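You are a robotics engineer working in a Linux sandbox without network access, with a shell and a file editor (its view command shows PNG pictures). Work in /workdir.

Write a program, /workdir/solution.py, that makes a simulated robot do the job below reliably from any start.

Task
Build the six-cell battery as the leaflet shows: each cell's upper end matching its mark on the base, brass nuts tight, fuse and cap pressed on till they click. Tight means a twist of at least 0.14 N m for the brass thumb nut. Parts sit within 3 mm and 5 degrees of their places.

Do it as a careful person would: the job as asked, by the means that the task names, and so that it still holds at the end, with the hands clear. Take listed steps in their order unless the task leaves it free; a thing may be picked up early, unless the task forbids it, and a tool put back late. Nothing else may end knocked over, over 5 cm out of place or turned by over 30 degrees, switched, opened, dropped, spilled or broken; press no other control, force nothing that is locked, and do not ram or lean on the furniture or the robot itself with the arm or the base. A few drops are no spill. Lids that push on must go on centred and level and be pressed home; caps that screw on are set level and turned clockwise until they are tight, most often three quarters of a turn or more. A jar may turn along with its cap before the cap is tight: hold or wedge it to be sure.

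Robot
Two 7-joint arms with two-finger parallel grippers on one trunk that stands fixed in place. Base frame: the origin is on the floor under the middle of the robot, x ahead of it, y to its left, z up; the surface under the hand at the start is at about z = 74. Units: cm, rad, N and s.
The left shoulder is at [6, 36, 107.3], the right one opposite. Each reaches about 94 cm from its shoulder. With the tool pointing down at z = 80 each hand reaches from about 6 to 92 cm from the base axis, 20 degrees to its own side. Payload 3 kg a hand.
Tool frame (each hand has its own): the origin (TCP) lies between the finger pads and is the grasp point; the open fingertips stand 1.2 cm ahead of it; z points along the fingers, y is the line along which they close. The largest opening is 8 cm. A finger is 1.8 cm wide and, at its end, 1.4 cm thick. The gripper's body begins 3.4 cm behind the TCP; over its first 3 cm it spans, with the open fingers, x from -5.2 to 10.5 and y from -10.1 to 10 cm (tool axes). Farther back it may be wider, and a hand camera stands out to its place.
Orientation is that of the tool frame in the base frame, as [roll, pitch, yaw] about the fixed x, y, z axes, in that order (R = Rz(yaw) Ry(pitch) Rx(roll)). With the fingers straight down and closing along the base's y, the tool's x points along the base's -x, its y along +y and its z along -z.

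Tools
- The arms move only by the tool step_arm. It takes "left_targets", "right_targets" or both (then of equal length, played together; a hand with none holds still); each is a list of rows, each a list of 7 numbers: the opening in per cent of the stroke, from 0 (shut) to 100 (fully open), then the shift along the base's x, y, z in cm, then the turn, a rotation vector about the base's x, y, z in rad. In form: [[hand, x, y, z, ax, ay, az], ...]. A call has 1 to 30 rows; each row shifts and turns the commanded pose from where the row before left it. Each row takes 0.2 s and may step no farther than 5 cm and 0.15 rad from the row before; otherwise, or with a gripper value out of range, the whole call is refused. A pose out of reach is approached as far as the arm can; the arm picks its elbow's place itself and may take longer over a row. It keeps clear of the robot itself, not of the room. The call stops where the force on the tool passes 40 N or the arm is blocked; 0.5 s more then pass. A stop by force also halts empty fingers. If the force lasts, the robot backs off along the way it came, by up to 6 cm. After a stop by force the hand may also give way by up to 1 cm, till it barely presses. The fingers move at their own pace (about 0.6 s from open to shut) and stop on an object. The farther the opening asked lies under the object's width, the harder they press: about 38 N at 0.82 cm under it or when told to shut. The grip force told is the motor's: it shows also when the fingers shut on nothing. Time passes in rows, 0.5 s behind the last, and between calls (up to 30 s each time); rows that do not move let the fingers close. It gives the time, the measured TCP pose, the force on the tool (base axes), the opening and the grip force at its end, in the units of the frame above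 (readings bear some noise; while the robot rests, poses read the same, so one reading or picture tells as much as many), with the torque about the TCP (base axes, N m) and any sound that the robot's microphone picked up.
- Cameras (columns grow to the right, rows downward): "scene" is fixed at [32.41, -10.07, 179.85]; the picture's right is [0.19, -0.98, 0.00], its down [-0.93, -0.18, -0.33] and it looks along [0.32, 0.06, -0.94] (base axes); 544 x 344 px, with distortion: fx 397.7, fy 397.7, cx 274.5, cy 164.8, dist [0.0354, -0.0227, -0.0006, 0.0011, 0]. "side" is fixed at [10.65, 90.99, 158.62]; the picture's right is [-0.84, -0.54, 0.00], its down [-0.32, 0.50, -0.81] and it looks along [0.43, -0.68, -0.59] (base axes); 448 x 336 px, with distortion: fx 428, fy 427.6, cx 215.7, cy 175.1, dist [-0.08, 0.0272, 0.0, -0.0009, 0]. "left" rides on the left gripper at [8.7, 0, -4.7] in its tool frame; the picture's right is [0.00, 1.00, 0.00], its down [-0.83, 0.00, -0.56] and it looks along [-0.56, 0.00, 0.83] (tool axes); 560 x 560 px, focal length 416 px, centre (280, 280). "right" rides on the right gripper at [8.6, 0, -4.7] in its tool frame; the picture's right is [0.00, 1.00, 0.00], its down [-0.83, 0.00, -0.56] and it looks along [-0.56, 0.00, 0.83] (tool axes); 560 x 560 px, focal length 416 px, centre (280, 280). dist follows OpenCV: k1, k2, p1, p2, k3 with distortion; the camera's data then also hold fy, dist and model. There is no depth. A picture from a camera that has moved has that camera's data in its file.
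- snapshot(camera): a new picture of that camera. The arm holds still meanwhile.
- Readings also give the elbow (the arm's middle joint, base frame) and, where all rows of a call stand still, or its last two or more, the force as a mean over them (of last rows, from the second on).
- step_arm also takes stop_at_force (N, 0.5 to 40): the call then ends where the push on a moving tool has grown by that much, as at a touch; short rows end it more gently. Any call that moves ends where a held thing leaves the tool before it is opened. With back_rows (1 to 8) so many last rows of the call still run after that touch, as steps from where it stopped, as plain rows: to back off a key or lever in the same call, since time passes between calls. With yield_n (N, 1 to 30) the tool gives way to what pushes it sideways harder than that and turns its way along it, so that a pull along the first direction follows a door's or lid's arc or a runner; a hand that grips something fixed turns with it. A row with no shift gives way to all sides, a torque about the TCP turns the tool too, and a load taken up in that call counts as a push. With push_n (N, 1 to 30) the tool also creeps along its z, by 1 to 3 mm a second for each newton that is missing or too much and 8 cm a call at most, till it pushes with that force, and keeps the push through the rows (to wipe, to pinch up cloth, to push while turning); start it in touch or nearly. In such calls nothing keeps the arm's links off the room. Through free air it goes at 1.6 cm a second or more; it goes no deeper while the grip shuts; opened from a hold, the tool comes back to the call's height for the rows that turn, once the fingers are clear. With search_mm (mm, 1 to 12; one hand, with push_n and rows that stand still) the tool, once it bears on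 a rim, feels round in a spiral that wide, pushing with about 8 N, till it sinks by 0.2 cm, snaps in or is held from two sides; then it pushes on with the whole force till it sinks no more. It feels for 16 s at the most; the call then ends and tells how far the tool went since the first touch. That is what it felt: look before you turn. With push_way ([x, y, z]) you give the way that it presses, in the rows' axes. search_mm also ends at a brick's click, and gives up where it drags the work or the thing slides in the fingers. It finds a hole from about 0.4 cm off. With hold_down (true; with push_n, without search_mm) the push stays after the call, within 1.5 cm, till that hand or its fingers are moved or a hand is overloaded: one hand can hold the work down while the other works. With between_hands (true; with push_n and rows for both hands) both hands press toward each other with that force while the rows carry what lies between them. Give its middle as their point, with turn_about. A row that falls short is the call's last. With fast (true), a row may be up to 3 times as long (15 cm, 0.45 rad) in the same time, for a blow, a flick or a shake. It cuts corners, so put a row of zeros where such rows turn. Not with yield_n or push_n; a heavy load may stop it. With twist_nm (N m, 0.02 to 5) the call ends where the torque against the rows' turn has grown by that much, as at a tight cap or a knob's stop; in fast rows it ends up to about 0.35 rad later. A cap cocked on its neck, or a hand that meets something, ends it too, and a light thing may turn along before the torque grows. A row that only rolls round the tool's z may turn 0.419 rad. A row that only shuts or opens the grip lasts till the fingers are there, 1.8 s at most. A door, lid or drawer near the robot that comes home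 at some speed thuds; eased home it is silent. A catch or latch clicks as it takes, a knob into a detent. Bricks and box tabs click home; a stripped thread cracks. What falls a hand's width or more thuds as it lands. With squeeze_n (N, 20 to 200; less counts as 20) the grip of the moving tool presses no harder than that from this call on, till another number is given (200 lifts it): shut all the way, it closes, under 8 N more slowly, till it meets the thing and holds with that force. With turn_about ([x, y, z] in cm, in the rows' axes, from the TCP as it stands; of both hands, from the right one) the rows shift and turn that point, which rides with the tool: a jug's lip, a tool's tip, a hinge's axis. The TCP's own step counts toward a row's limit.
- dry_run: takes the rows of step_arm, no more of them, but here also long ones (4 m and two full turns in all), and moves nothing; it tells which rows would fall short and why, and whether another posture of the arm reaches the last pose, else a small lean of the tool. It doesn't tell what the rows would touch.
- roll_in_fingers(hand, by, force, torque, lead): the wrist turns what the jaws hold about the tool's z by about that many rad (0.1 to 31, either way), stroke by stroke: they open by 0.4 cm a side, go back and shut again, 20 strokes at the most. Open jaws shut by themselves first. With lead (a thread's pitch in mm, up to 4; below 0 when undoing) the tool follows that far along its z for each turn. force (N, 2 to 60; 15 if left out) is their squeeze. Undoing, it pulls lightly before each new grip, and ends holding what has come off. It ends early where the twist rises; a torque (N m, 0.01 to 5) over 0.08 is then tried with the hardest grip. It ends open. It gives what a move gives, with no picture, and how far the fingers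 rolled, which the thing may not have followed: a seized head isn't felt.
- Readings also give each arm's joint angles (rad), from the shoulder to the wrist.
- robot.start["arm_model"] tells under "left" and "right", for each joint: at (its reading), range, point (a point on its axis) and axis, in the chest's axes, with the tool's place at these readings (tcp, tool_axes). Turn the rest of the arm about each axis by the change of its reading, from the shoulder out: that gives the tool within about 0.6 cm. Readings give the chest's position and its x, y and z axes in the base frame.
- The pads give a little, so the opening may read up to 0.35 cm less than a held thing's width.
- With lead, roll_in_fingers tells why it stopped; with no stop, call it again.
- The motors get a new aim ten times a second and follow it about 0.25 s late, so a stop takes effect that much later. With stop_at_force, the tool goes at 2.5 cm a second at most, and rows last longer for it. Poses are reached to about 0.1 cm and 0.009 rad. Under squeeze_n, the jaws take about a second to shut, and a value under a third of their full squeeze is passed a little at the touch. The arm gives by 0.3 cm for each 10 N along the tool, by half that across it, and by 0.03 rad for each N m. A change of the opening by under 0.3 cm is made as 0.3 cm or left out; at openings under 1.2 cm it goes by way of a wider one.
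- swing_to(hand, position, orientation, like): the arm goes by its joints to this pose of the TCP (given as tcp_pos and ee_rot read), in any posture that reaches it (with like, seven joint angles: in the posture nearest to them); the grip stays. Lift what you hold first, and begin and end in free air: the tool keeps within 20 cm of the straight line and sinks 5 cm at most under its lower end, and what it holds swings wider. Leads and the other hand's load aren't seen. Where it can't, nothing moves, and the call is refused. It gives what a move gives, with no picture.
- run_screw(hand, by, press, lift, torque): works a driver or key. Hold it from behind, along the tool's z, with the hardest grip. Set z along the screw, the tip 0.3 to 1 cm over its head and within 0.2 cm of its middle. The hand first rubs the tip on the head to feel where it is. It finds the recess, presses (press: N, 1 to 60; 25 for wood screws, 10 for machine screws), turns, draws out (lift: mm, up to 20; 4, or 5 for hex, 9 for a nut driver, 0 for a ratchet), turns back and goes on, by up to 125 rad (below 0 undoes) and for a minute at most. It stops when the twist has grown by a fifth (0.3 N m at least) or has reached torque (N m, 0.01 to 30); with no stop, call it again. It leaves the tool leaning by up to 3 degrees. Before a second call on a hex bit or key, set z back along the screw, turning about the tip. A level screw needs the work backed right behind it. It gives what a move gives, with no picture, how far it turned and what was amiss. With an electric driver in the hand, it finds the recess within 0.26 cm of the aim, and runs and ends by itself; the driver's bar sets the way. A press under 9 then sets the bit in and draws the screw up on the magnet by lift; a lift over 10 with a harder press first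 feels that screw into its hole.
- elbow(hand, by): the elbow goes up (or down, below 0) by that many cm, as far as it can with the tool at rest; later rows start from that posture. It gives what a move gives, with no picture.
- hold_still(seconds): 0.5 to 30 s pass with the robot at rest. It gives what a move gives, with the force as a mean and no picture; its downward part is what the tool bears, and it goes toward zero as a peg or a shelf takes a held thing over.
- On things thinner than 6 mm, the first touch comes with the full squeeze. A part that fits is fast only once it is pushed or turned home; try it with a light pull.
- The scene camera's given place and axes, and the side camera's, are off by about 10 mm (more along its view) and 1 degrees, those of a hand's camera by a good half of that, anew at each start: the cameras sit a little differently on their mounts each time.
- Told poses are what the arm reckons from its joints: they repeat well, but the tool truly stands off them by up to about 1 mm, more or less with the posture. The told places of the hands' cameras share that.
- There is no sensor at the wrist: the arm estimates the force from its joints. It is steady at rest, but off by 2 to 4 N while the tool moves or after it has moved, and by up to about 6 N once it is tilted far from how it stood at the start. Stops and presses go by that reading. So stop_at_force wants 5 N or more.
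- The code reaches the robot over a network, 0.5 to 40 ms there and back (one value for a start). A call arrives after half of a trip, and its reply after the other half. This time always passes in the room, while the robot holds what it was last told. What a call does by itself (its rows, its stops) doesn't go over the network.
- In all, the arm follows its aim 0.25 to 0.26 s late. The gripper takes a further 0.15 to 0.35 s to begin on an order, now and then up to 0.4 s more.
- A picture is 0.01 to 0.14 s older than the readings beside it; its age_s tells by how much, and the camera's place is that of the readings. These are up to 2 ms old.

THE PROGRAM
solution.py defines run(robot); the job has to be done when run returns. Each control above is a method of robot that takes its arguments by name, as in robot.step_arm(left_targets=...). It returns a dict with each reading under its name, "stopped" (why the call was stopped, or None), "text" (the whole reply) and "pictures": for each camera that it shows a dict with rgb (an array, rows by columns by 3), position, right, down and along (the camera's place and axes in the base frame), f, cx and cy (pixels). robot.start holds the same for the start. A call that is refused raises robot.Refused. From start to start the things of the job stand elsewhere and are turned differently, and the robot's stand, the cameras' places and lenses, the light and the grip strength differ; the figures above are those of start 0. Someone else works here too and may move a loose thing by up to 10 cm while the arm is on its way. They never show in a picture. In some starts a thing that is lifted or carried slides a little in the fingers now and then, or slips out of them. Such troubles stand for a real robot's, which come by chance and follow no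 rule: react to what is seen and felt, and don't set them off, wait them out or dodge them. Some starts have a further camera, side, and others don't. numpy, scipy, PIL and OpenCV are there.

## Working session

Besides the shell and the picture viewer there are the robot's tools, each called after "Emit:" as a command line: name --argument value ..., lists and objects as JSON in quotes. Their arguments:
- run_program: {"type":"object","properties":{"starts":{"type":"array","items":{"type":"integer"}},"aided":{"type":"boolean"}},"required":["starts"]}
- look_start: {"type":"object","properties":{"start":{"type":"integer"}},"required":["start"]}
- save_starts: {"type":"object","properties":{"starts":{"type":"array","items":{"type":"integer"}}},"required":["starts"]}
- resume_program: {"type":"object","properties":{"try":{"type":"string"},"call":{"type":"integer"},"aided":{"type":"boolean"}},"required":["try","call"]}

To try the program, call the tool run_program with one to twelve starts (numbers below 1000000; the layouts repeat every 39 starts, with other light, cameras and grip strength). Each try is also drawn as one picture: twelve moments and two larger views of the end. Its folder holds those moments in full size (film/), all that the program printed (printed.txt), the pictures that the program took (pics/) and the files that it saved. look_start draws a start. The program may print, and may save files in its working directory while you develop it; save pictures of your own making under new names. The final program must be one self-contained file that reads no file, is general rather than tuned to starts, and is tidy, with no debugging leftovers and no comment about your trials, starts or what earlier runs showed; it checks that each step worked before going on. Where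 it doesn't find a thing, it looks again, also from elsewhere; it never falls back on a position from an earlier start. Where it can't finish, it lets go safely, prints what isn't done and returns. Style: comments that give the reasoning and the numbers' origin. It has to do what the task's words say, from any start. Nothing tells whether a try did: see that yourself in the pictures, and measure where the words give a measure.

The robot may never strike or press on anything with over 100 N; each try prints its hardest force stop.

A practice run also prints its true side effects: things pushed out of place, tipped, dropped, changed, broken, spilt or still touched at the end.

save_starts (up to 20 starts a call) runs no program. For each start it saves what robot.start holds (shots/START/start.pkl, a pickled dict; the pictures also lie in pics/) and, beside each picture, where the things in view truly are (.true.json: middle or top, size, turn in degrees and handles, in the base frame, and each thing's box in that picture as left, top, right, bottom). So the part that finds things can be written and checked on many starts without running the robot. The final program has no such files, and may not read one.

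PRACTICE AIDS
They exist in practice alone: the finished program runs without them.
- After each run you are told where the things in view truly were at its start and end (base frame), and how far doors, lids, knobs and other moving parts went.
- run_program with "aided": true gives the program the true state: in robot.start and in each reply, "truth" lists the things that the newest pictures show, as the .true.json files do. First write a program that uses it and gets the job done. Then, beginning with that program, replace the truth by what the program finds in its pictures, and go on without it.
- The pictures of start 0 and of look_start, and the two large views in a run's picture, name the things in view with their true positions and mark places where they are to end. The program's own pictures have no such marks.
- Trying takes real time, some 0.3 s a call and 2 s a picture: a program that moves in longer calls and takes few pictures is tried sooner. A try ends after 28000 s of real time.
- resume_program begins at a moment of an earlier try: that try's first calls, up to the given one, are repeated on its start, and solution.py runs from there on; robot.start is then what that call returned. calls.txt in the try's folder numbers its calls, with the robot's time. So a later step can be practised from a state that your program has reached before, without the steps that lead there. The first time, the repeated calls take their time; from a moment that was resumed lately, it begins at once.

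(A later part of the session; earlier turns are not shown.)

```bash
cd /workdir && cat src/i_build.py
```

```text
# ---------------------------------------------------------------------------
# Building the battery
# ---------------------------------------------------------------------------

# The posts' thread moves a nut by this much for each turn; a stroke uses most of the wrist's range.
PITCH, NUT_STROKE = 0.08, 300 * DEG
# The TCP over a nut's underside, so that the fingertips keep 2 mm off the cover, and the opening round it.
NUT_GRIP, NUT_OPENING = 1.4 * EZ, 3.0
# The task asks for 0.14 N m; half as much again allows for the robot's estimate of it.
TIGHT = 0.22
# Where a part is aimed when it didn't go in: off by most of the 1 mm that the chamfers catch, and
# first across the line of closing, which is the way that the camera looks and measures worst.
# Each row is for one hold: a part that is set down and taken afresh is known best.
AIMS = [[(0, 0), (0.09, 0), (-0.09, 0)], [(0, 0), (0, 0.09), (0, -0.09)], [(0, 0), (0.18, 0), (-0.18, 0)]]


class Job(Handling):
    def __init__(self, robot):
        super().__init__(robot)
        # Whether the bench has to be looked over, and whether this step's part has been let go in its place.
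        self.stale, self.released = True, False
        self.tight, self.misses = False, 0

    def locate(self, views, hidden_by=(), firm=False):
        """Measure the battery. Once the cover is on, it is the top that matters, not the base.

        firm takes its height and level as known, which leaves less doubt about its place."""
        battery = self.bench.battery
        covered = any(step.kind is COVER for step in STEPS[:self.done])
        shape = [prism for prism in battery.kind.shape if prism.high > 8.9 or not covered]
        hidden_by = [*hidden_by, *self.bench.hiding(battery)]
        guess = level((*battery.pose[:2, 3], TABLE), yaw_of(battery.pose))
        spread = np.array([1, 1, 0.002, 1e-4, 1e-4, 0.1] if firm else [1, 1, 0.5, 0.015, 0.015, 0.1])
        where, score = guess, 0.0
        for reaches in ((0.6, 0.3, 0.15, 0.07, 0.05), (1.8, 1.2, 0.6, 0.3, 0.15, 0.07, 0.05)):
            found = confirm(battery.kind, views, guess, spread * reaches[0], reaches, hidden_by,
                            guess @ pose((0, 0, 9 * covered)), shape)
            where, score = max((where, score), found, key=lambda fit: fit[1])
            if score > 2 * PRESENT:
                break
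        log('LOCATE', len(views), round(score, 2), round(score, 2), where[:3, 3], difference(battery.pose, where))  #DBG
        if score < PRESENT:
            raise Trouble('the battery is no longer where it was')
        battery.pose = where

    def height_of(self, step, where):
        """How high the higher foot of a part stands over the base's underside."""
        return apply(inverse(self.bench.battery.pose), step.feet(where))[:, 2].max()

    def put_on(self, arm, step):
        """Put the part in the hand in its place. False if that can't be done as it is held."""
        battery = self.bench.battery
        for aim in AIMS[self.misses % len(AIMS)]:
            # A small part that was not taken squarely from a flat top is measured poorly,
            # so it is only tried like that when taking it afresh has not helped.
            if step.kind in SMALL and not arm.load.square and self.misses < 3:
                break
            put = self.bench.best_put(arm, step)
            log('PUT', arm.side, step.kind.name, aim, put)  #DBG
            if not put:
                return False
            spin, release = put

            def tool_at(z):
                tool = step.place(battery.pose, z, spin) @ inverse(arm.held)
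                return shifted(tool, aim[0] * np.cross(tool[:3, 1], EZ) + aim[1] * tool[:3, 1])

            over = max(step.mouth, POST_TOP) + 1.0
            views = self.views_from(arm, tool_at(over) @ pose((0, 0, -2.5)), 6)
            self.locate(views, firm=step.kind in SMALL)
            self.go(arm, tool_at(over))
            self.measure_load(arm)
            arm.move(tool_at(over))
            if not arm.move(tool_at(step.mouth + 0.45), pace=1, stop_at_force=8):
                continue
            # Part and battery are now in one picture, so the camera's errors are the same for both.
            self.locate([*views, self.measure_load(arm)], firm=step.kind in SMALL)
            arm.settle(tool_at(step.mouth + 0.45), step.feet(arm.held))
            log('AT', apply(inverse(battery.pose), step.feet(arm.pose @ arm.held)).ravel())  #DBG
            # The arm gives by 0.03 cm for each newton, so it is aimed that much past the seat.
            last = release if release > step.seat else step.seat - 0.03 * step.force - 0.1
            first = step.mouth - 2 * step.bite if step.kind.long else last
            self.rig.heard = ''
            arm.move(shifted(arm.aim, (first - step.mouth - 0.45) * EZ), pace=0.2, stop_at_force=step.force)
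            # A strip that has missed a post swings in the fingers with hardly any force, so look.
            self.measure_load(arm)
            height = self.height_of(step, arm.pose @ arm.held)
            log('IN', round(height, 2), self.rig.clicked)  #DBG
            if height < step.mouth - step.bite or self.rig.clicked:
                if step.kind.long:
                    now = self.height_of(step, arm.aim @ arm.held)
                    arm.move(shifted(arm.aim, (last - now) * EZ), pace=0.5, stop_at_force=step.force)
                    log('DOWN TO', round(self.height_of(step, arm.pose @ arm.held), 2))  #DBG
                self.released = True
                if step.kind is NUT:
                    # Of the 0.5 cm down to the cover, half is enough to have it safely on the thread.
                    arm.load = None
                    self.run_down(arm, self.stroke(arm, (arm.pose @ arm.held)[:3, 3], NUT_STROKE)[0], 0.2)
                self.let_go(arm)
                return True
            arm.move(shifted(arm.aim, 1.5 * EZ), pace=0.5)
        self.misses += 1
        return False

    def over_battery(self, step, z, arm=None, yaws=(0, 1, 2, 3), x=None):
        """The handiest arm and upright tool pose at a height over a step's place, clear of the posts."""
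        battery, relief = self.bench.battery.pose, self.bench.relief()
        options = []
        for other, k in itertools.product(self.arms, yaws):
            place = apply(battery, (step.x if x is None else x, 0, z))
            tool = pose(place, tool_axes(yaw_of(battery) + k * np.pi / 2))
            if other.might_reach(tool) and headroom(relief.wide, apply(tool, HAND)) > 0.1:
                turn_to = abs(other.wrist_turn(tool) - other.wrist_turn(other.aim))
                options.append((strain(other, tool) + 0.1 * turn_to + other.parked, other, tool))
        if not options:
            raise Trouble(f'no hand can get over the {step.kind.name}')
        return min(options, key=lambda option: option[0])[1:]

    def seen_on(self, step, proof=0.6):
        """The pose in which this step's part is seen on the battery, or None. proof scales the score asked for."""
        battery, kind = self.bench.battery, step.kind
        arm, tool = self.over_battery(step, max(step.seat, 5) + 9.5, yaws=(1, 3) if kind in (FUSE, CAP) else (0, 2))
        arm.opening = STROKE
        views = self.views_from(arm, tool, 6)
        self.locate(views, Part(kind, step.place(battery.pose, step.seat)).solids(), kind in (FUSE, CAP))
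        hidden_by = [prism.solid(battery.pose, -0.06) for prism in battery.kind.shape]
        best = None, 0.0
        for z in np.arange(step.seat, step.mouth + 0.1, 0.4):
            guess = step.place(battery.pose, z)
            where, share = fit(kind.shape, views, guess, [0.1, 0.1, 0.3, 0.02, 0.05, 0.02 if kind.alike else 0.001],
                               (0.25, 0.12, 0.06), hidden_by, guess @ inverse(step.upright))
            # The battery is full of edges, so here the paint counts in full.
            best = max(best, (where, share * painted_share(kind, views, where, hidden_by)), key=lambda fit: fit[1])
            if best[1] > 1.9 * kind.floor:
                break
        log('SEEN', kind.name, round(best[1], 2), best[0] is not None and apply(inverse(battery.pose), step.feet(best[0])).ravel())  #DBG
        return best[0] if best[1] > proof * kind.floor else None

    def press(self, step, where, force):
        """Push a part home with the shut fingertips, a strip at its higher end."""
        feet = apply(inverse(self.bench.battery.pose), step.feet(where))
        x = 4 * np.sign(feet[feet[:, 2].argmax(), 0]) if step.kind.long else step.x
        x = FUSE_X if step.kind is BOARD and x > 0 else x
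        top = max(prism.high for prism in step.shape if np.abs(prism.points[:, 0] - x).min() < 1.1)
        arm, tool = self.over_battery(step, top + TIP, yaws=(1, 3) if step.kind in (FUSE, CAP) else (0, 2), x=x)
        above = shifted(tool, (feet[:, 2].max() - step.seat + 0.8) * EZ)
        arm.opening = 0
        self.go(arm, above)
        arm.move(above, stop_at_force=8)
        arm.move(shifted(tool, -(0.03 * force + 0.1) * EZ), pace=0.2, stop_at_force=force)
        log('PRESSED', force, round(arm.pose[2, 3] - tool[2, 3], 2), self.rig.clicked)  #DBG
        arm.move(above)

    def check(self, step):
        """Whether this step's part is in its place, after pressing it home if need be."""
        for force in (20, 28, 34, None):
            where = self.seen_on(step)
            if where is None:
                return False
            over = self.height_of(step, where) - step.seat
            over -= QUICK * (step.kind is NUT)  #DBG
            # A nut is tightened later, and the next strip pushes the link strip down. A catch takes
            # hold up to 2.5 mm over its seat, and the height is measured to a millimetre or so.
            caught = step.kind in (FUSE, CAP) and self.rig.clicked
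            seated = over < {NUT: 0.42, LINK: 2.0}.get(step.kind, 0.36 if caught else 0.22)
            if seated and (caught or step.kind not in (FUSE, CAP) or force is None):
                return True
            if force and step.kind is NUT:
                self.screw_down(step, 0.25)
            elif force:
                self.press(step, where, force)
        raise Failure(f'the {step.kind.name} stays {over:.1f} cm over its seat')

    def see_nut(self, arm, guess):
        """The nut between the open fingers: the middle of its underside."""
        view = arm.look()
        where, score = confirm(NUT, [view], pose(guess), [0.2, 0.2, 0.1, 0.003, 0.003, 0.001], (0.25, 0.12, 0.05, 0.03))
        log('NUT', round(score, 2), apply(inverse(self.bench.battery.pose), where[:3, 3]))  #DBG
        if score < 0.7 * PRESENT:
            raise Trouble('the nut is not where it was')
        # One view tells the height poorly, but the nut can't be under its seat.
        return np.maximum(where[:3, 3], (-np.inf, -np.inf, self.bench.battery.pose[2, 3] + NUT_SEAT))

    def grip_nut(self, arm, nut, angle, squeeze):
        """Shut the fingers on the nut, with the wrist turned back for a stroke of that angle."""
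        arm.move(pose(nut + NUT_GRIP, arm.aim[:3, :3]))
        arm.move(pose(nut + NUT_GRIP, arm.upright(nut, angle / 2)))
        arm.grip(0, squeeze_n=squeeze)

    def stroke(self, arm, nut, angle, pace=0.41, twist=0.3):
        """Turn the nut in the fingers clockwise and open them.

        Gives where the nut is then, and whether the twist stopped the stroke."""
        # 4 N from above make the thread catch. A row that only rolls the tool may turn 0.419 rad.
        arm.move(shifted(arm.aim, -0.12 * EZ))
        count = int(angle / pace) + 1
        before = arm.pose  #DBG
        free = arm.follow([arm.aim @ level((0, 0, 0), angle * (k + 1) / count) for k in range(count)], twist_nm=twist)
        log('STROKE', round(angle, 2), free, round(wrap(yaw_of(before) - yaw_of(arm.pose)), 2), arm.reading('gripper_force'))  #DBG
        arm.grip(NUT_OPENING)
        return self.see_nut(arm, nut - PITCH * angle / (2 * np.pi) * EZ), not free

    def run_down(self, arm, nut, depth):
        """Screw the nut between the open fingers so much further down its post.

        The lightest grip slips on a seated nut before the battery turns along."""
        count = int(depth / PITCH * 2 * np.pi / NUT_STROKE + 0.9)
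        for _ in range(count):
            if QUICK: break  #DBG
            angle = min(depth / PITCH * 2 * np.pi / count, NUT_STROKE)
            self.grip_nut(arm, nut, angle, 20)
            nut, _ = self.stroke(arm, nut, angle)
        return nut

    def reach_for_nut(self, step):
        """Bring open fingers round a nut on its post. Gives the arm, the nut's place and its gap over the cover."""
        where = self.seen_on(step)
        if where is None:
            raise Trouble('a nut was not seen on its post')
        arm, _ = self.over_battery(step, step.seat + 1.4)
        tool = pose(where[:3, 3] + NUT_GRIP, arm.upright(where[:3, 3], 0))
        arm.opening = NUT_OPENING
        self.go(arm, tool)
        arm.move(tool, pace=1, stop_at_force=8)
        return arm, self.see_nut(arm, where[:3, 3]), self.height_of(step, where) - step.seat

    def screw_down(self, step, gap):
        """Screw a nut down till about that gap is left under it."""
        arm, nut, now = self.reach_for_nut(step)
        self.run_down(arm, nut, now - gap)
        self.let_go(arm)

    def tighten(self, step):
        """Seat a nut, then turn it with the hardest grip till the twist has stopped the wrist twice.

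        The strokes are short, as the battery may turn along from some 0.25 N m on. A weak grip
        slips at about that twist, so a nut that stays seated through all rounds is tight as well."""
        arm, nut, gap = self.reach_for_nut(step)
        nut, stops = self.run_down(arm, nut, gap + PITCH / 4), 0
        for _ in range(6):
            self.grip_nut(arm, nut, 0, 200)
            nut, stopped = self.stroke(arm, nut, 0.7, 0.14, TIGHT)
            truth(self, 'nut')  #DBG
            stops += stopped
            if stops == 2:
                break
            if not stopped:
                nut = self.run_down(arm, nut, 0.8 * PITCH)
        self.let_go(arm)
        where = self.seen_on(step)
        if where is None or self.height_of(step, where) > step.seat + 0.12:
            raise Trouble('a nut did not come down on the cover')

    def tighten_nuts(self):
        """The stack rests on the cells, 2 cm inside the posts, so one nut alone would lever its far
        end up. Hence neither is tightened before the other is nearly down, and the first one again."""
        first, second = [step for step in STEPS if step.kind is NUT]
        if QUICK: self.tight = True; return True  #DBG
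        self.screw_down(second, PITCH / 2)
        for step in (first, second, first):
            self.tighten(step)
        self.tight = True
        return True

    def fetch(self, step, parts):
        """One move toward having one of the parts in a hand."""
        pick = self.bench.next_pick(step, parts)
        # After three grasps in a row have failed, the part must lie against something that the maps don't show.
        cost = pick[0] if pick and self.bench.setbacks < 3 else np.inf
        if cost > 4 * self.bench.DETOUR:
            drag = next(filter(None, map(self.bench.best_drag, parts)), None)
            log('DRAG', pick and pick[0], drag and (drag[0], drag[1].side, drag[2][:3, 3], drag[2][:3, 2], drag[3]))  #DBG
            if drag and drag[0] + 3 * self.bench.DETOUR < cost:
                self.stale, self.bench.setbacks = True, 0
                return self.drag(*drag[1:])
        if not pick:
            raise Trouble(f'there is no way to take the {parts[0].kind.name}')
        _, arm, grasp = pick
        log('PICK', round(pick[0], 2), arm.side, grasp.part.kind.name)  #DBG
        if grasp.part.inspected:
            self.take(arm, grasp)
        else:
            self.inspect(arm, grasp)

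    def set_aside(self, arm, step):
        """Set the part in the hand down. A strip that was not taken from its top changes hands first."""
        way = arm.load.kind.long and arm.held[2, 2] > -0.3 and meeting(arm)
        if way:
            self.hand_over(arm, *way)
            arm = self.holder()
        spot = self.bench.staging_spot(arm, step)
        if not spot:
            raise Trouble(f'there is no room to set the {arm.load.kind.name} down')
        log('STAGE', round(spot[0], 2))  #DBG
        self.set_down(arm, spot[1])

    def holder(self):
        return next((arm for arm in self.arms if arm.load), None)

    def place_base(self):
        """One move toward having the base where both hands can work on it. True when it is."""
        if RESUME: return True  #DBG
        site = self.bench.better_site()
        if site and not site[1].part.inspected:
            self.inspect(*site[:2])
            return False
        if site:
            arm, grasp, tool = site
            self.take(arm, grasp)
            try:
                self.set_down(arm, tool)
            finally:
                self.stale = True
        return True

    def clear_site(self):
        """One move toward having no part so near the base that the battery would hem it in."""
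        if RESUME: return True  #DBG
        if self.holder():
            self.set_aside(self.holder(), None)
            return False
        parts = [part for part in self.bench.hemmed_in() if self.bench.any_pick(part, self.bench.relief(part))]
        if parts:
            self.fetch(None, parts)
        return not parts

    def advance(self):
        """One move toward the next step's part being in its place. True when it is."""
        step, arm = STEPS[self.done], self.holder()
        if self.released:
            if not self.check(step):
                self.released = False
                raise Trouble(f'the {step.kind.name} did not stay in its place')
            self.done, self.released, self.misses, self.rig.heard = self.done + 1, False, 0, ''
            self.bench.battery.kind = BUILT[self.done]
            truth(self, step.kind.name)  #DBG
            return True
        if not arm:
            parts = [part for part in self.bench.loose if part.kind is step.kind]
            if not parts:
                raise Trouble(f'the {step.kind.name} was not found')
            # A toppled one comes first, before the battery grows and hems it in.
            self.fetch(step, [part for part in parts if toppled(part.pose)] or parts)
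        elif arm.load.kind is not step.kind or not self.put_on(arm, step):
            self.set_aside(arm, step)
        return False

    def look_over(self):
        """Survey the bench. The next part may have slipped out of the fingers right into its place."""
        step, bench = STEPS[self.done], self.bench
        self.survey([step] * self.released)
        place = apply(step.place(bench.battery.pose, step.seat), step.kind.middle)
        there = [part for part in bench.loose if part.kind is step.kind and distance(part.middle, place) < 1]
        if (there or self.missing(step.kind)) and not (self.released or self.holder()):
            self.released = self.seen_on(step, 1.5) is not None
            bench.loose = [part for part in bench.loose if not (self.released and part in there)]
        self.stale = False

    def persist(self, move):
        """Repeat a move until it says that it is done, looking the bench over after any trouble."""
        troubles = []
        for _ in range(100):
            checkpoint(self)  #DBG
            try:
                if self.stale:
                    self.look_over()
                for arm in self.arms:
                    arm.straighten()
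                if move():
                    return
            except (Trouble, self.rig.robot.Refused) as trouble:
                log('TROUBLE', trouble)  #DBG
                truth(self, 'all')  #DBG
                self.stale = True
                troubles.append(str(trouble))
                if len(troubles) == 20:
                    break
        raise Failure(troubles[-1] if troubles else 'the moves led nowhere')

    def build(self):
        self.persist(self.place_base)
        self.persist(self.clear_site)
        for step in STEPS[self.done:]:
            if step.kind is FUSE and not self.tight:
                self.persist(self.tighten_nuts)
            self.persist(self.advance)

    def withdraw(self):
        """Set down whatever a hand still holds, and take both hands well clear."""
        for arm in sorted(self.arms, key=lambda arm: arm.parked):
            try:
                if arm.load:
                    self.set_aside(arm, None)
            except (Trouble, self.rig.robot.Refused) as trouble:
                print(f'While setting down: {trouble}.')
            arm.park()
```

```bash
cd /workdir && cat src/a_geometry.py src/b_vision.py
```

```text
import copy
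import itertools

import cv2
import numpy as np
from scipy import ndimage
from scipy.spatial import ConvexHull, cKDTree
from scipy.spatial.transform import Rotation

# ---------------------------------------------------------------------------
# Geometry. Lengths are in cm, angles in rad, poses are 4 x 4 matrices.
# ---------------------------------------------------------------------------

EX, EY, EZ = np.eye(3)
DEG = np.pi / 180


def unit(v):
    return v / np.maximum(np.linalg.norm(v, axis=-1, keepdims=True), 1e-12)


def wrap(angle):
    return (angle + np.pi) % (2 * np.pi) - np.pi


def turn(rotvec):
    return cv2.Rodrigues(np.asarray(rotvec, float))[0]


def rotvec_of(axes):
    return Rotation.from_matrix(axes).as_rotvec()


def pose(place=(0, 0, 0), axes=None):
    result = np.eye(4)
    result[:3, 3] = place
    if axes is not None:
        result[:3, :3] = axes
    return result


def level(place, yaw):
    return pose(place, turn(EZ * yaw))


def inverse(p):
    return pose(-p[:3, :3].T @ p[:3, 3], p[:3, :3].T)


def apply(p, points):
    return np.asarray(points, float) @ p[:3, :3].T + p[:3, 3]


def shifted(p, shift):
    return pose(p[:3, 3] + shift, p[:3, :3])


def at_height(p, z):
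    return shifted(p, EZ * (z - p[2, 3]))


def nudged(p, step):
    """The pose moved by step = (shift, rotation vector), in its own axes."""
    return p @ pose(step[:3], turn(step[3:]))


def difference(a, b):
    """The step that nudges pose a to pose b."""
    d = inverse(a) @ b
    return np.r_[d[:3, 3], rotvec_of(d[:3, :3])]


def yaw_of(p):
    return np.arctan2(p[1, 0], p[0, 0])


def tilt_of(p):
    return np.arccos(np.clip(p[2, 2], -1, 1))


def distance(a, b):
    return float(np.linalg.norm(np.asarray(a, float) - b))


# ---------------------------------------------------------------------------
# Pictures and colours
# ---------------------------------------------------------------------------

# Each paint: hue (degrees, middle and half width), range of saturation and range of
# brightness, all after dividing by the table top's colour as the same camera sees it.
PAINTS = {
    'orange': ((23, 8), (0.58, 1.1), (0.25, 9)),
    'red': ((0, 11), (0.48, 1.1), (0.15, 9)),
    'brass': ((41, 12), (0.52, 1.1), (0.20, 9)),
    'green': ((133, 27), (0.28, 1.1), (0.12, 9)),
    'blue': ((220, 12), (0.42, 1.1), (0.18, 9)),
    'purple': ((272, 18), (0.28, 1.1), (0.18, 9)),
    'wood': ((37, 11), (0.22, 0.60), (0.20, 9)),
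    'black': (None, (-1, 0.40), (-1, 0.42)),
    'grey': ((220, 40), (0.05, 0.22), (0.50, 9)),
    'neutral': (None, (-1, 0.045), (0.50, 9)),
    'metal': (None, (-1, 0.25), (0.30, 9)),
    'table': (None, (-1, 0.12), (0.62, 1.4)),
}


def ramp(value, low, high, soft):
    """1 well inside low..high, 0 well outside, one half on the limits."""
    return np.clip(np.minimum(value - low, high - value) / soft + 0.5, 0, 1)


def likeness(colours, paint):
    """How much balanced colours (an array of rows x columns x 3) look like a paint."""
    hue, saturation, value = np.moveaxis(cv2.cvtColor(colours, cv2.COLOR_RGB2HSV), -1, 0)
    hues, saturations, values = PAINTS[paint]
    result = ramp(saturation, *saturations, 0.06) * ramp(value, *values, 0.1)
    if hues:
        result *= ramp((hue - hues[0] + 180) % 360 - 180, -hues[1], hues[1], 5)
    return result


# A hand camera's usual told pose in its tool's frame, from the readings.
CAMERA = pose((8.572, 0, -4.748), turn(-0.5975 * EY) @ turn(np.pi / 2 * EZ))


def table_colour(images):
    """The commonest bright colour: the table top, which fills most of any view from above."""
    pixels = np.log(np.concatenate([rgb[::8, ::8].reshape(-1, 3) for rgb in images]) + 1.0)
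    bright = pixels[pixels.mean(1) > np.percentile(pixels.mean(1), 40)]
    colour = np.median(bright, axis=0)
    for _ in range(4):
        colour = np.median(bright[np.ptp(bright - colour, axis=1) < 0.15], axis=0)
    return np.exp(colour).astype(np.float32)


class Camera:
    """What is learnt about a hand camera: its told pose on the tool, the error of that, its idea of white."""

    def __init__(self):
        self.seat, self.mount = CAMERA, np.eye(4)
        self.white = np.full(3, 160, np.float32)
        self.calibrated = False


class View:
    """A hand camera's picture, its told pose, and its pose after the mount's correction."""

    def __init__(self, picture, camera, solids=()):
        axes = np.column_stack([picture[k] for k in ('right', 'down', 'along')])
        self.told = pose(picture['position'], Rotation.from_matrix(axes).as_matrix())
        self.camera = camera
        self.f = picture['f']
        # The told centre counts from the picture's corner, arrays from the first pixel's middle.
        self.centre = np.array([picture['cx'], picture['cy']]) - 0.5
        self.rgb = picture['rgb']
        self.size = np.array(self.rgb.shape[1::-1])
        self.solids = list(solids)

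    @property
    def tool(self):
        return self.told @ inverse(self.camera.seat)

    @property
    def pose(self):
        return self.told @ self.camera.mount

    def project(self, points):
        local = apply(inverse(self.pose), points)
        return self.centre + self.f * local[..., :2] / np.maximum(local[..., 2:], 1e-3)

    def ray(self, pixels):
        xy = (np.asarray(pixels, float) - self.centre) / self.f
        return unit(np.concatenate([xy, np.ones_like(xy[..., :1])], -1) @ self.pose[:3, :3].T)

    def inside(self, pixels, margin=2):
        return np.all((pixels > margin) & (pixels < self.size - 1 - margin), axis=-1)

    def colours(self, pixels):
        """Balanced colours at an array (rows x columns x 2) of pixel places."""
        return cv2.remap(self.rgb, pixels.astype(np.float32), None, cv2.INTER_LINEAR,
                         borderMode=cv2.BORDER_REPLICATE) / self.camera.white

    def sees(self, points, solids=()):
        """Which points lie in the picture with no finger, nor any of solids, in front."""
        free = self.inside(self.project(points))
        for solid in [*self.solids, *solids]:
            free &= ~blocks(solid, points, self.pose[:3, 3])
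        return free


# ---------------------------------------------------------------------------
# Shapes: every part is a few upright prisms, with rims (holes, prints) on top or underneath
# ---------------------------------------------------------------------------

def outline(length, width, radius=0.0, at=(0, 0), spacing=0.25):
    """Points round a rectangle with rounded corners, and the outward normals there."""
    points, normals = [], []
    half = np.array([length, width]) / 2 - radius
    for k, corner in enumerate([(1, 1), (-1, 1), (-1, -1), (1, -1)]):
        count = max(int(radius * np.pi / 2 / spacing), 3) if radius else 0
        for angle in (k + (np.arange(count) + 0.5) / max(count, 1)) * np.pi / 2:
            normal = np.array([np.cos(angle), np.sin(angle)])
            points.append(half * corner + radius * normal)
            normals.append(normal)
        normal = np.round([-np.sin(k * np.pi / 2), np.cos(k * np.pi / 2)])
        along = np.array([-normal[1], normal[0]])
        span = 2 * half[k % 2]
        count = max(int(span / spacing), 2) if span > 1e-6 else 0
        for s in (np.arange(count) + 0.5) / max(count, 1) * span:
            points.append(half * corner + radius * normal + s * along)
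            normals.append(normal)
    return np.array(points) + at, np.array(normals)


def circle(diameter, at=(0, 0)):
    return outline(diameter, diameter, diameter / 2, at, spacing=min(0.2, diameter / 6))


class Prism:
    def __init__(self, paint, length, width, low, high, radius=0.0, at=(0, 0), rims=(),
                 spacing=0.25, under=()):
        self.paint, self.low, self.high, self.radius = paint, low, high, radius
        self.rims, self.under = rims, under
        self.points, self.normals = outline(length, width, radius, at, spacing)
        self.spacing = spacing
        self.corners = at + np.array([(1, 1), (-1, 1), (-1, -1), (1, -1)]) * (
            np.array([length, width]) / 2 - radius)
        # For hiding what is behind it, eight sides are near enough to any outline.
        sides = np.array([(np.cos(a), np.sin(a), 0) for a in np.arange(8) * np.pi / 4])
        self.planes = np.vstack([sides, EZ, -EZ])
        self.offsets = np.r_[(self.corners @ sides[:, :2].T).max(0) + radius, high, -low]

    def moved(self, x, z):
        other = copy.copy(self)
        other.low, other.high = self.low + z, self.high + z
        other.points, other.corners = self.points + (x, 0), self.corners + (x, 0)
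        other.rims, other.under = [(points + (x, 0), normals) for points, normals in self.rims], ()
        other.offsets = self.offsets + self.planes @ (x, 0, z)
        return other

    def faces(self, spacing):
        """Rows of (point, outward normal) all over the prism, but not within any rim."""
        def within(xy, points, normals, margin):
            return np.all(xy @ normals.T < np.sum(points * normals, axis=1) + margin, axis=1)

        def spread(low, high):
            count = int((high - low) / spacing) + 1
            return low + (np.arange(count) + 0.5) / count * (high - low)

        grid = np.array(list(itertools.product(*map(spread, self.points.min(0), self.points.max(0)))))
        rows = []
        for z, up, rims in ((self.high, 1, self.rims), (self.low, -1, self.under)):
            xy = grid[within(grid, self.points, self.normals, -0.05)]
            for rim in rims:
                xy = xy[~within(xy, *rim, 0.1)]
            rows.append(np.c_[xy, np.tile([z, 0, 0, up], (len(xy), 1))])
        side = np.c_[self.points, self.normals][::max(int(spacing / self.spacing), 1)]
        rows += [np.insert(side, (2, 4), (z, 0), axis=1) for z in spread(self.low, self.high)]
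        return np.vstack(rows)

    def solid(self, where, margin=0.0):
        planes = self.planes @ where[:3, :3].T
        return planes, self.offsets + planes @ where[:3, 3] + margin

    def edges(self, eye):
        """Rows of (point, tangent, way into the painted face, 1 if on the silhouette)."""
        rows = []

        def add(xy, z, normals, inward, outer):
            n = np.c_[normals, np.zeros(len(xy))]
            rows.append(np.c_[xy, np.full(len(xy), z), np.cross(EZ, n), inward(n),
                              np.broadcast_to(outer, len(xy))])

        facing = np.sum(self.normals * (eye[:2] - self.points), axis=1) > 0
        for z, out, rims in ((self.high, 1, self.rims), (self.low, -1, self.under)):
            if (eye[2] - z) * out > 0:
                add(self.points, z, self.normals, lambda n: -n, ~facing)
                for points, normals in rims:
                    add(points, z, normals, lambda n: n, 0)
            else:
                add(self.points[facing], z, self.normals[facing], lambda n: 0 * n - out * EZ, 1)
        # The two upright lines where the sides turn away from the eye.
        way = self.corners - eye[:2]
        reach = np.linalg.norm(way, axis=1)
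        heights = np.arange(self.low + 0.15, self.high - 0.1, 0.25)
        if reach.min() > self.radius + 0.3 and len(heights) > 2 and facing.any():
            ahead = np.arctan2(*way.mean(0)[::-1])
            bearing = wrap(np.arctan2(way[:, 1], way[:, 0]) - ahead)
            for side in (1, -1):
                grazing = side * bearing + np.arcsin(self.radius / reach)
                k = grazing.argmax()
                angle = ahead + side * (grazing[k] + np.pi / 2)
                normal = np.array([np.cos(angle), np.sin(angle), 0])
                foot = self.corners[k] + self.radius * normal[:2]
                rows.append(np.array([[*foot, z, *EZ, *-normal, 1] for z in heights]))
        return np.vstack(rows)


def rod(paint, diameter, low, high, at=(0, 0), rims=(), spacing=0.2, under=()):
    return Prism(paint, diameter, diameter, low, high, diameter / 2, at, rims, spacing, under)


def blocks(solid, points, eye):
    """Which of the sight lines from points to the eye pass through a convex solid."""
    planes, offsets = solid
    room = offsets - points @ planes.T
    rate = (eye - points) @ planes.T
    when = room / np.where(np.abs(rate) < 1e-9, 1e-9, rate)
    enter = np.where(rate < -1e-9, when, 0).max(-1)
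    leave = np.where(rate >= -1e-9, when, 1).min(-1)
    return np.maximum(enter, 0) < np.minimum(leave, 1)


# ---------------------------------------------------------------------------
# Fitting a shape's edges to pictures
# ---------------------------------------------------------------------------

def find_edges(view, shape, where, reach, hidden_by=()):
    """Search reach cm to both sides of each visible edge point for the edge in the picture.

    Returns rows of (point in the shape's frame, pixel found, normal in the picture,
    weight, offset from the expected pixel)."""
    eye = apply(inverse(where), view.pose[:3, 3])
    own = [prism.solid(where, -0.04) for prism in shape]
    found = [np.zeros((0, 9))]
    for k, prism in enumerate(shape):
        if prism.paint is None:
            continue
        edges = prism.edges(eye)
        edges = edges[view.sees(apply(where, edges[:, :3]), [*own[:k], *own[k + 1:], *hidden_by])]
        if not len(edges):
            continue
        pixel, ahead, inner = (view.project(apply(where, edges[:, :3] + 0.01 * step))
                               for step in (0, edges[:, 3:6], edges[:, 6:9]))
        tangent = unit(ahead - pixel)
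        normal = np.c_[tangent[:, 1], -tangent[:, 0]]
        normal *= -np.sign(np.sum(normal * (inner - pixel), axis=1, keepdims=True))
        scale = view.f / np.linalg.norm(edges[:, :3] - eye, axis=1).mean()
        span = max(reach * scale, 2.0)
        # Half-pixel steps along the normal; three lines side by side lessen the grain.
        steps = np.arange(-int(2 * span) - 6, int(2 * span) + 7) / 2
        lines = (pixel[:, None, None] + normal[:, None, None] * steps[:, None, None]
                 + tangent[:, None, None] * np.array([-1, 0, 1])[:, None])
        profile = view.colours(lines.reshape(len(pixel), -1, 2))
        profile = profile.reshape(len(pixel), -1, 3, 3).mean(2)
        painted = cv2.blur(likeness(profile, prism.paint), (3, 1))
        # The square root lets an edge between two dark colours count as well.
        soft = cv2.GaussianBlur(np.sqrt(profile + 0.02), (5, 1), 1.0)
        slope = np.linalg.norm(soft[:, 7:-5] - soft[:, 5:-7], axis=2)
        within, beyond = painted[:, 2:-10], painted[:, 10:-2]
        score = (np.sqrt(slope) * (0.1 + within) * (1 - 0.8 * beyond * edges[:, 9:])
                 * np.exp(-0.5 * (steps[6:-6] / span) ** 2))
        peak = (slope[:, 1:-1] >= slope[:, :-2]) & (slope[:, 1:-1] >= slope[:, 2:])
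        best = (score[:, 1:-1] * peak).argmax(1) + 1
        row = np.arange(len(best))
        before, top, after = (slope[row, best + i] for i in (-1, 0, 1))
        offset = steps[6 + best] + np.clip(
            0.25 * (after - before) / np.maximum(2 * top - before - after, 1e-6), -0.5, 0.5)
        # Sheen can wash the paint out, so a sharp edge counts for something without it.
        weight = (np.clip((top - 0.012) / 0.06, 0, 1) * (0.3 + 0.7 * within[row, best])
                  * peak[row, best - 1])
        pixel = pixel + normal * offset[:, None]
        found.append(np.c_[edges[:, :3], pixel, normal, weight * view.inside(pixel), offset])
    return np.vstack(found)


def edge_equations(view, where, found):
    """Misses in pixels, and their derivatives by a nudge of the shape and of the camera."""
    to_camera = inverse(view.pose) @ where
    local = apply(to_camera, found[:, :3])
    flat = local[:, :2] / local[:, 2:]
    normal = found[:, 5:7]
    miss = np.sum((view.centre + view.f * flat - found[:, 3:5]) * normal, axis=1)
    by_point = view.f / local[:, 2:] * np.c_[normal, -np.sum(normal * flat, axis=1)]
    in_shape = by_point @ to_camera[:3, :3]
    return (miss, np.c_[in_shape, np.cross(found[:, :3], in_shape)],
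            -np.c_[by_point, np.cross(local, by_point)])


def fit(shape, views, guess, spread, reaches, hidden_by=(), frame=None, with_mount=False):
    """The pose at which the shape's edges lie on the views' edges, and the share that do.

    spread tells how far the guess may be off along and about the axes of frame (or its own).
    with_mount also corrects the camera's mount, which all the views share."""
    where, camera = guess, views[0].camera
    seen_from = np.eye(4) if frame is None else inverse(frame) @ guess
    carry = np.eye(12)
    carry[:3, :3] = carry[3:6, 3:6] = seen_from[:3, :3]
    carry[:3, 3:6] = np.cross(seen_from[:3, 3], seen_from[:3, :3].T).T
    free = 12 if with_mount else 6
    # The mount is told to be off by some 6 mm, more along its view, and 0.6 degrees.
    prior = ((carry.T / np.r_[spread, 0.6, 0.6, 1.0, [0.012] * 3] ** 2) @ carry)[:free, :free]
    for reach in reaches:
        found = [find_edges(view, shape, where, reach, hidden_by) for view in views]
        for _ in range(4):
            parts = [edge_equations(view, where, f) for view, f in zip(views, found)]
            miss, by_shape, by_camera = (np.concatenate(p) for p in zip(*parts))
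            weight = np.concatenate(found)[:, 7]
            if weight.sum() < 5:
                return guess, 0.0
            # Cauchy weights, as wide as the better half of the misses.
            width = max(np.median(np.abs(miss[weight > 0.5 * weight.max()])) * 1.5, 0.4)
            weight = weight / (width ** 2 + miss ** 2) / 4
            slopes = np.c_[by_shape, by_camera][:, :free]
            off = np.r_[difference(guess, where), difference(np.eye(4), camera.mount)][:free]
            step = -np.linalg.solve((slopes.T * weight) @ slopes + prior, slopes.T @ (weight * miss) + prior @ off)
            where = nudged(where, step[:6])
            if with_mount:
                camera.mount = nudged(camera.mount, step[6:])
    # An edge counts within a pixel, or from close by within the 0.4 mm that the shapes are good to.
    near = np.abs(miss) < np.maximum(0.04 * np.linalg.norm(by_shape[:, :3], axis=1), 1.0)
    return where, float(np.mean(near & (np.concatenate(found)[:, 7] > 0.25)))
```

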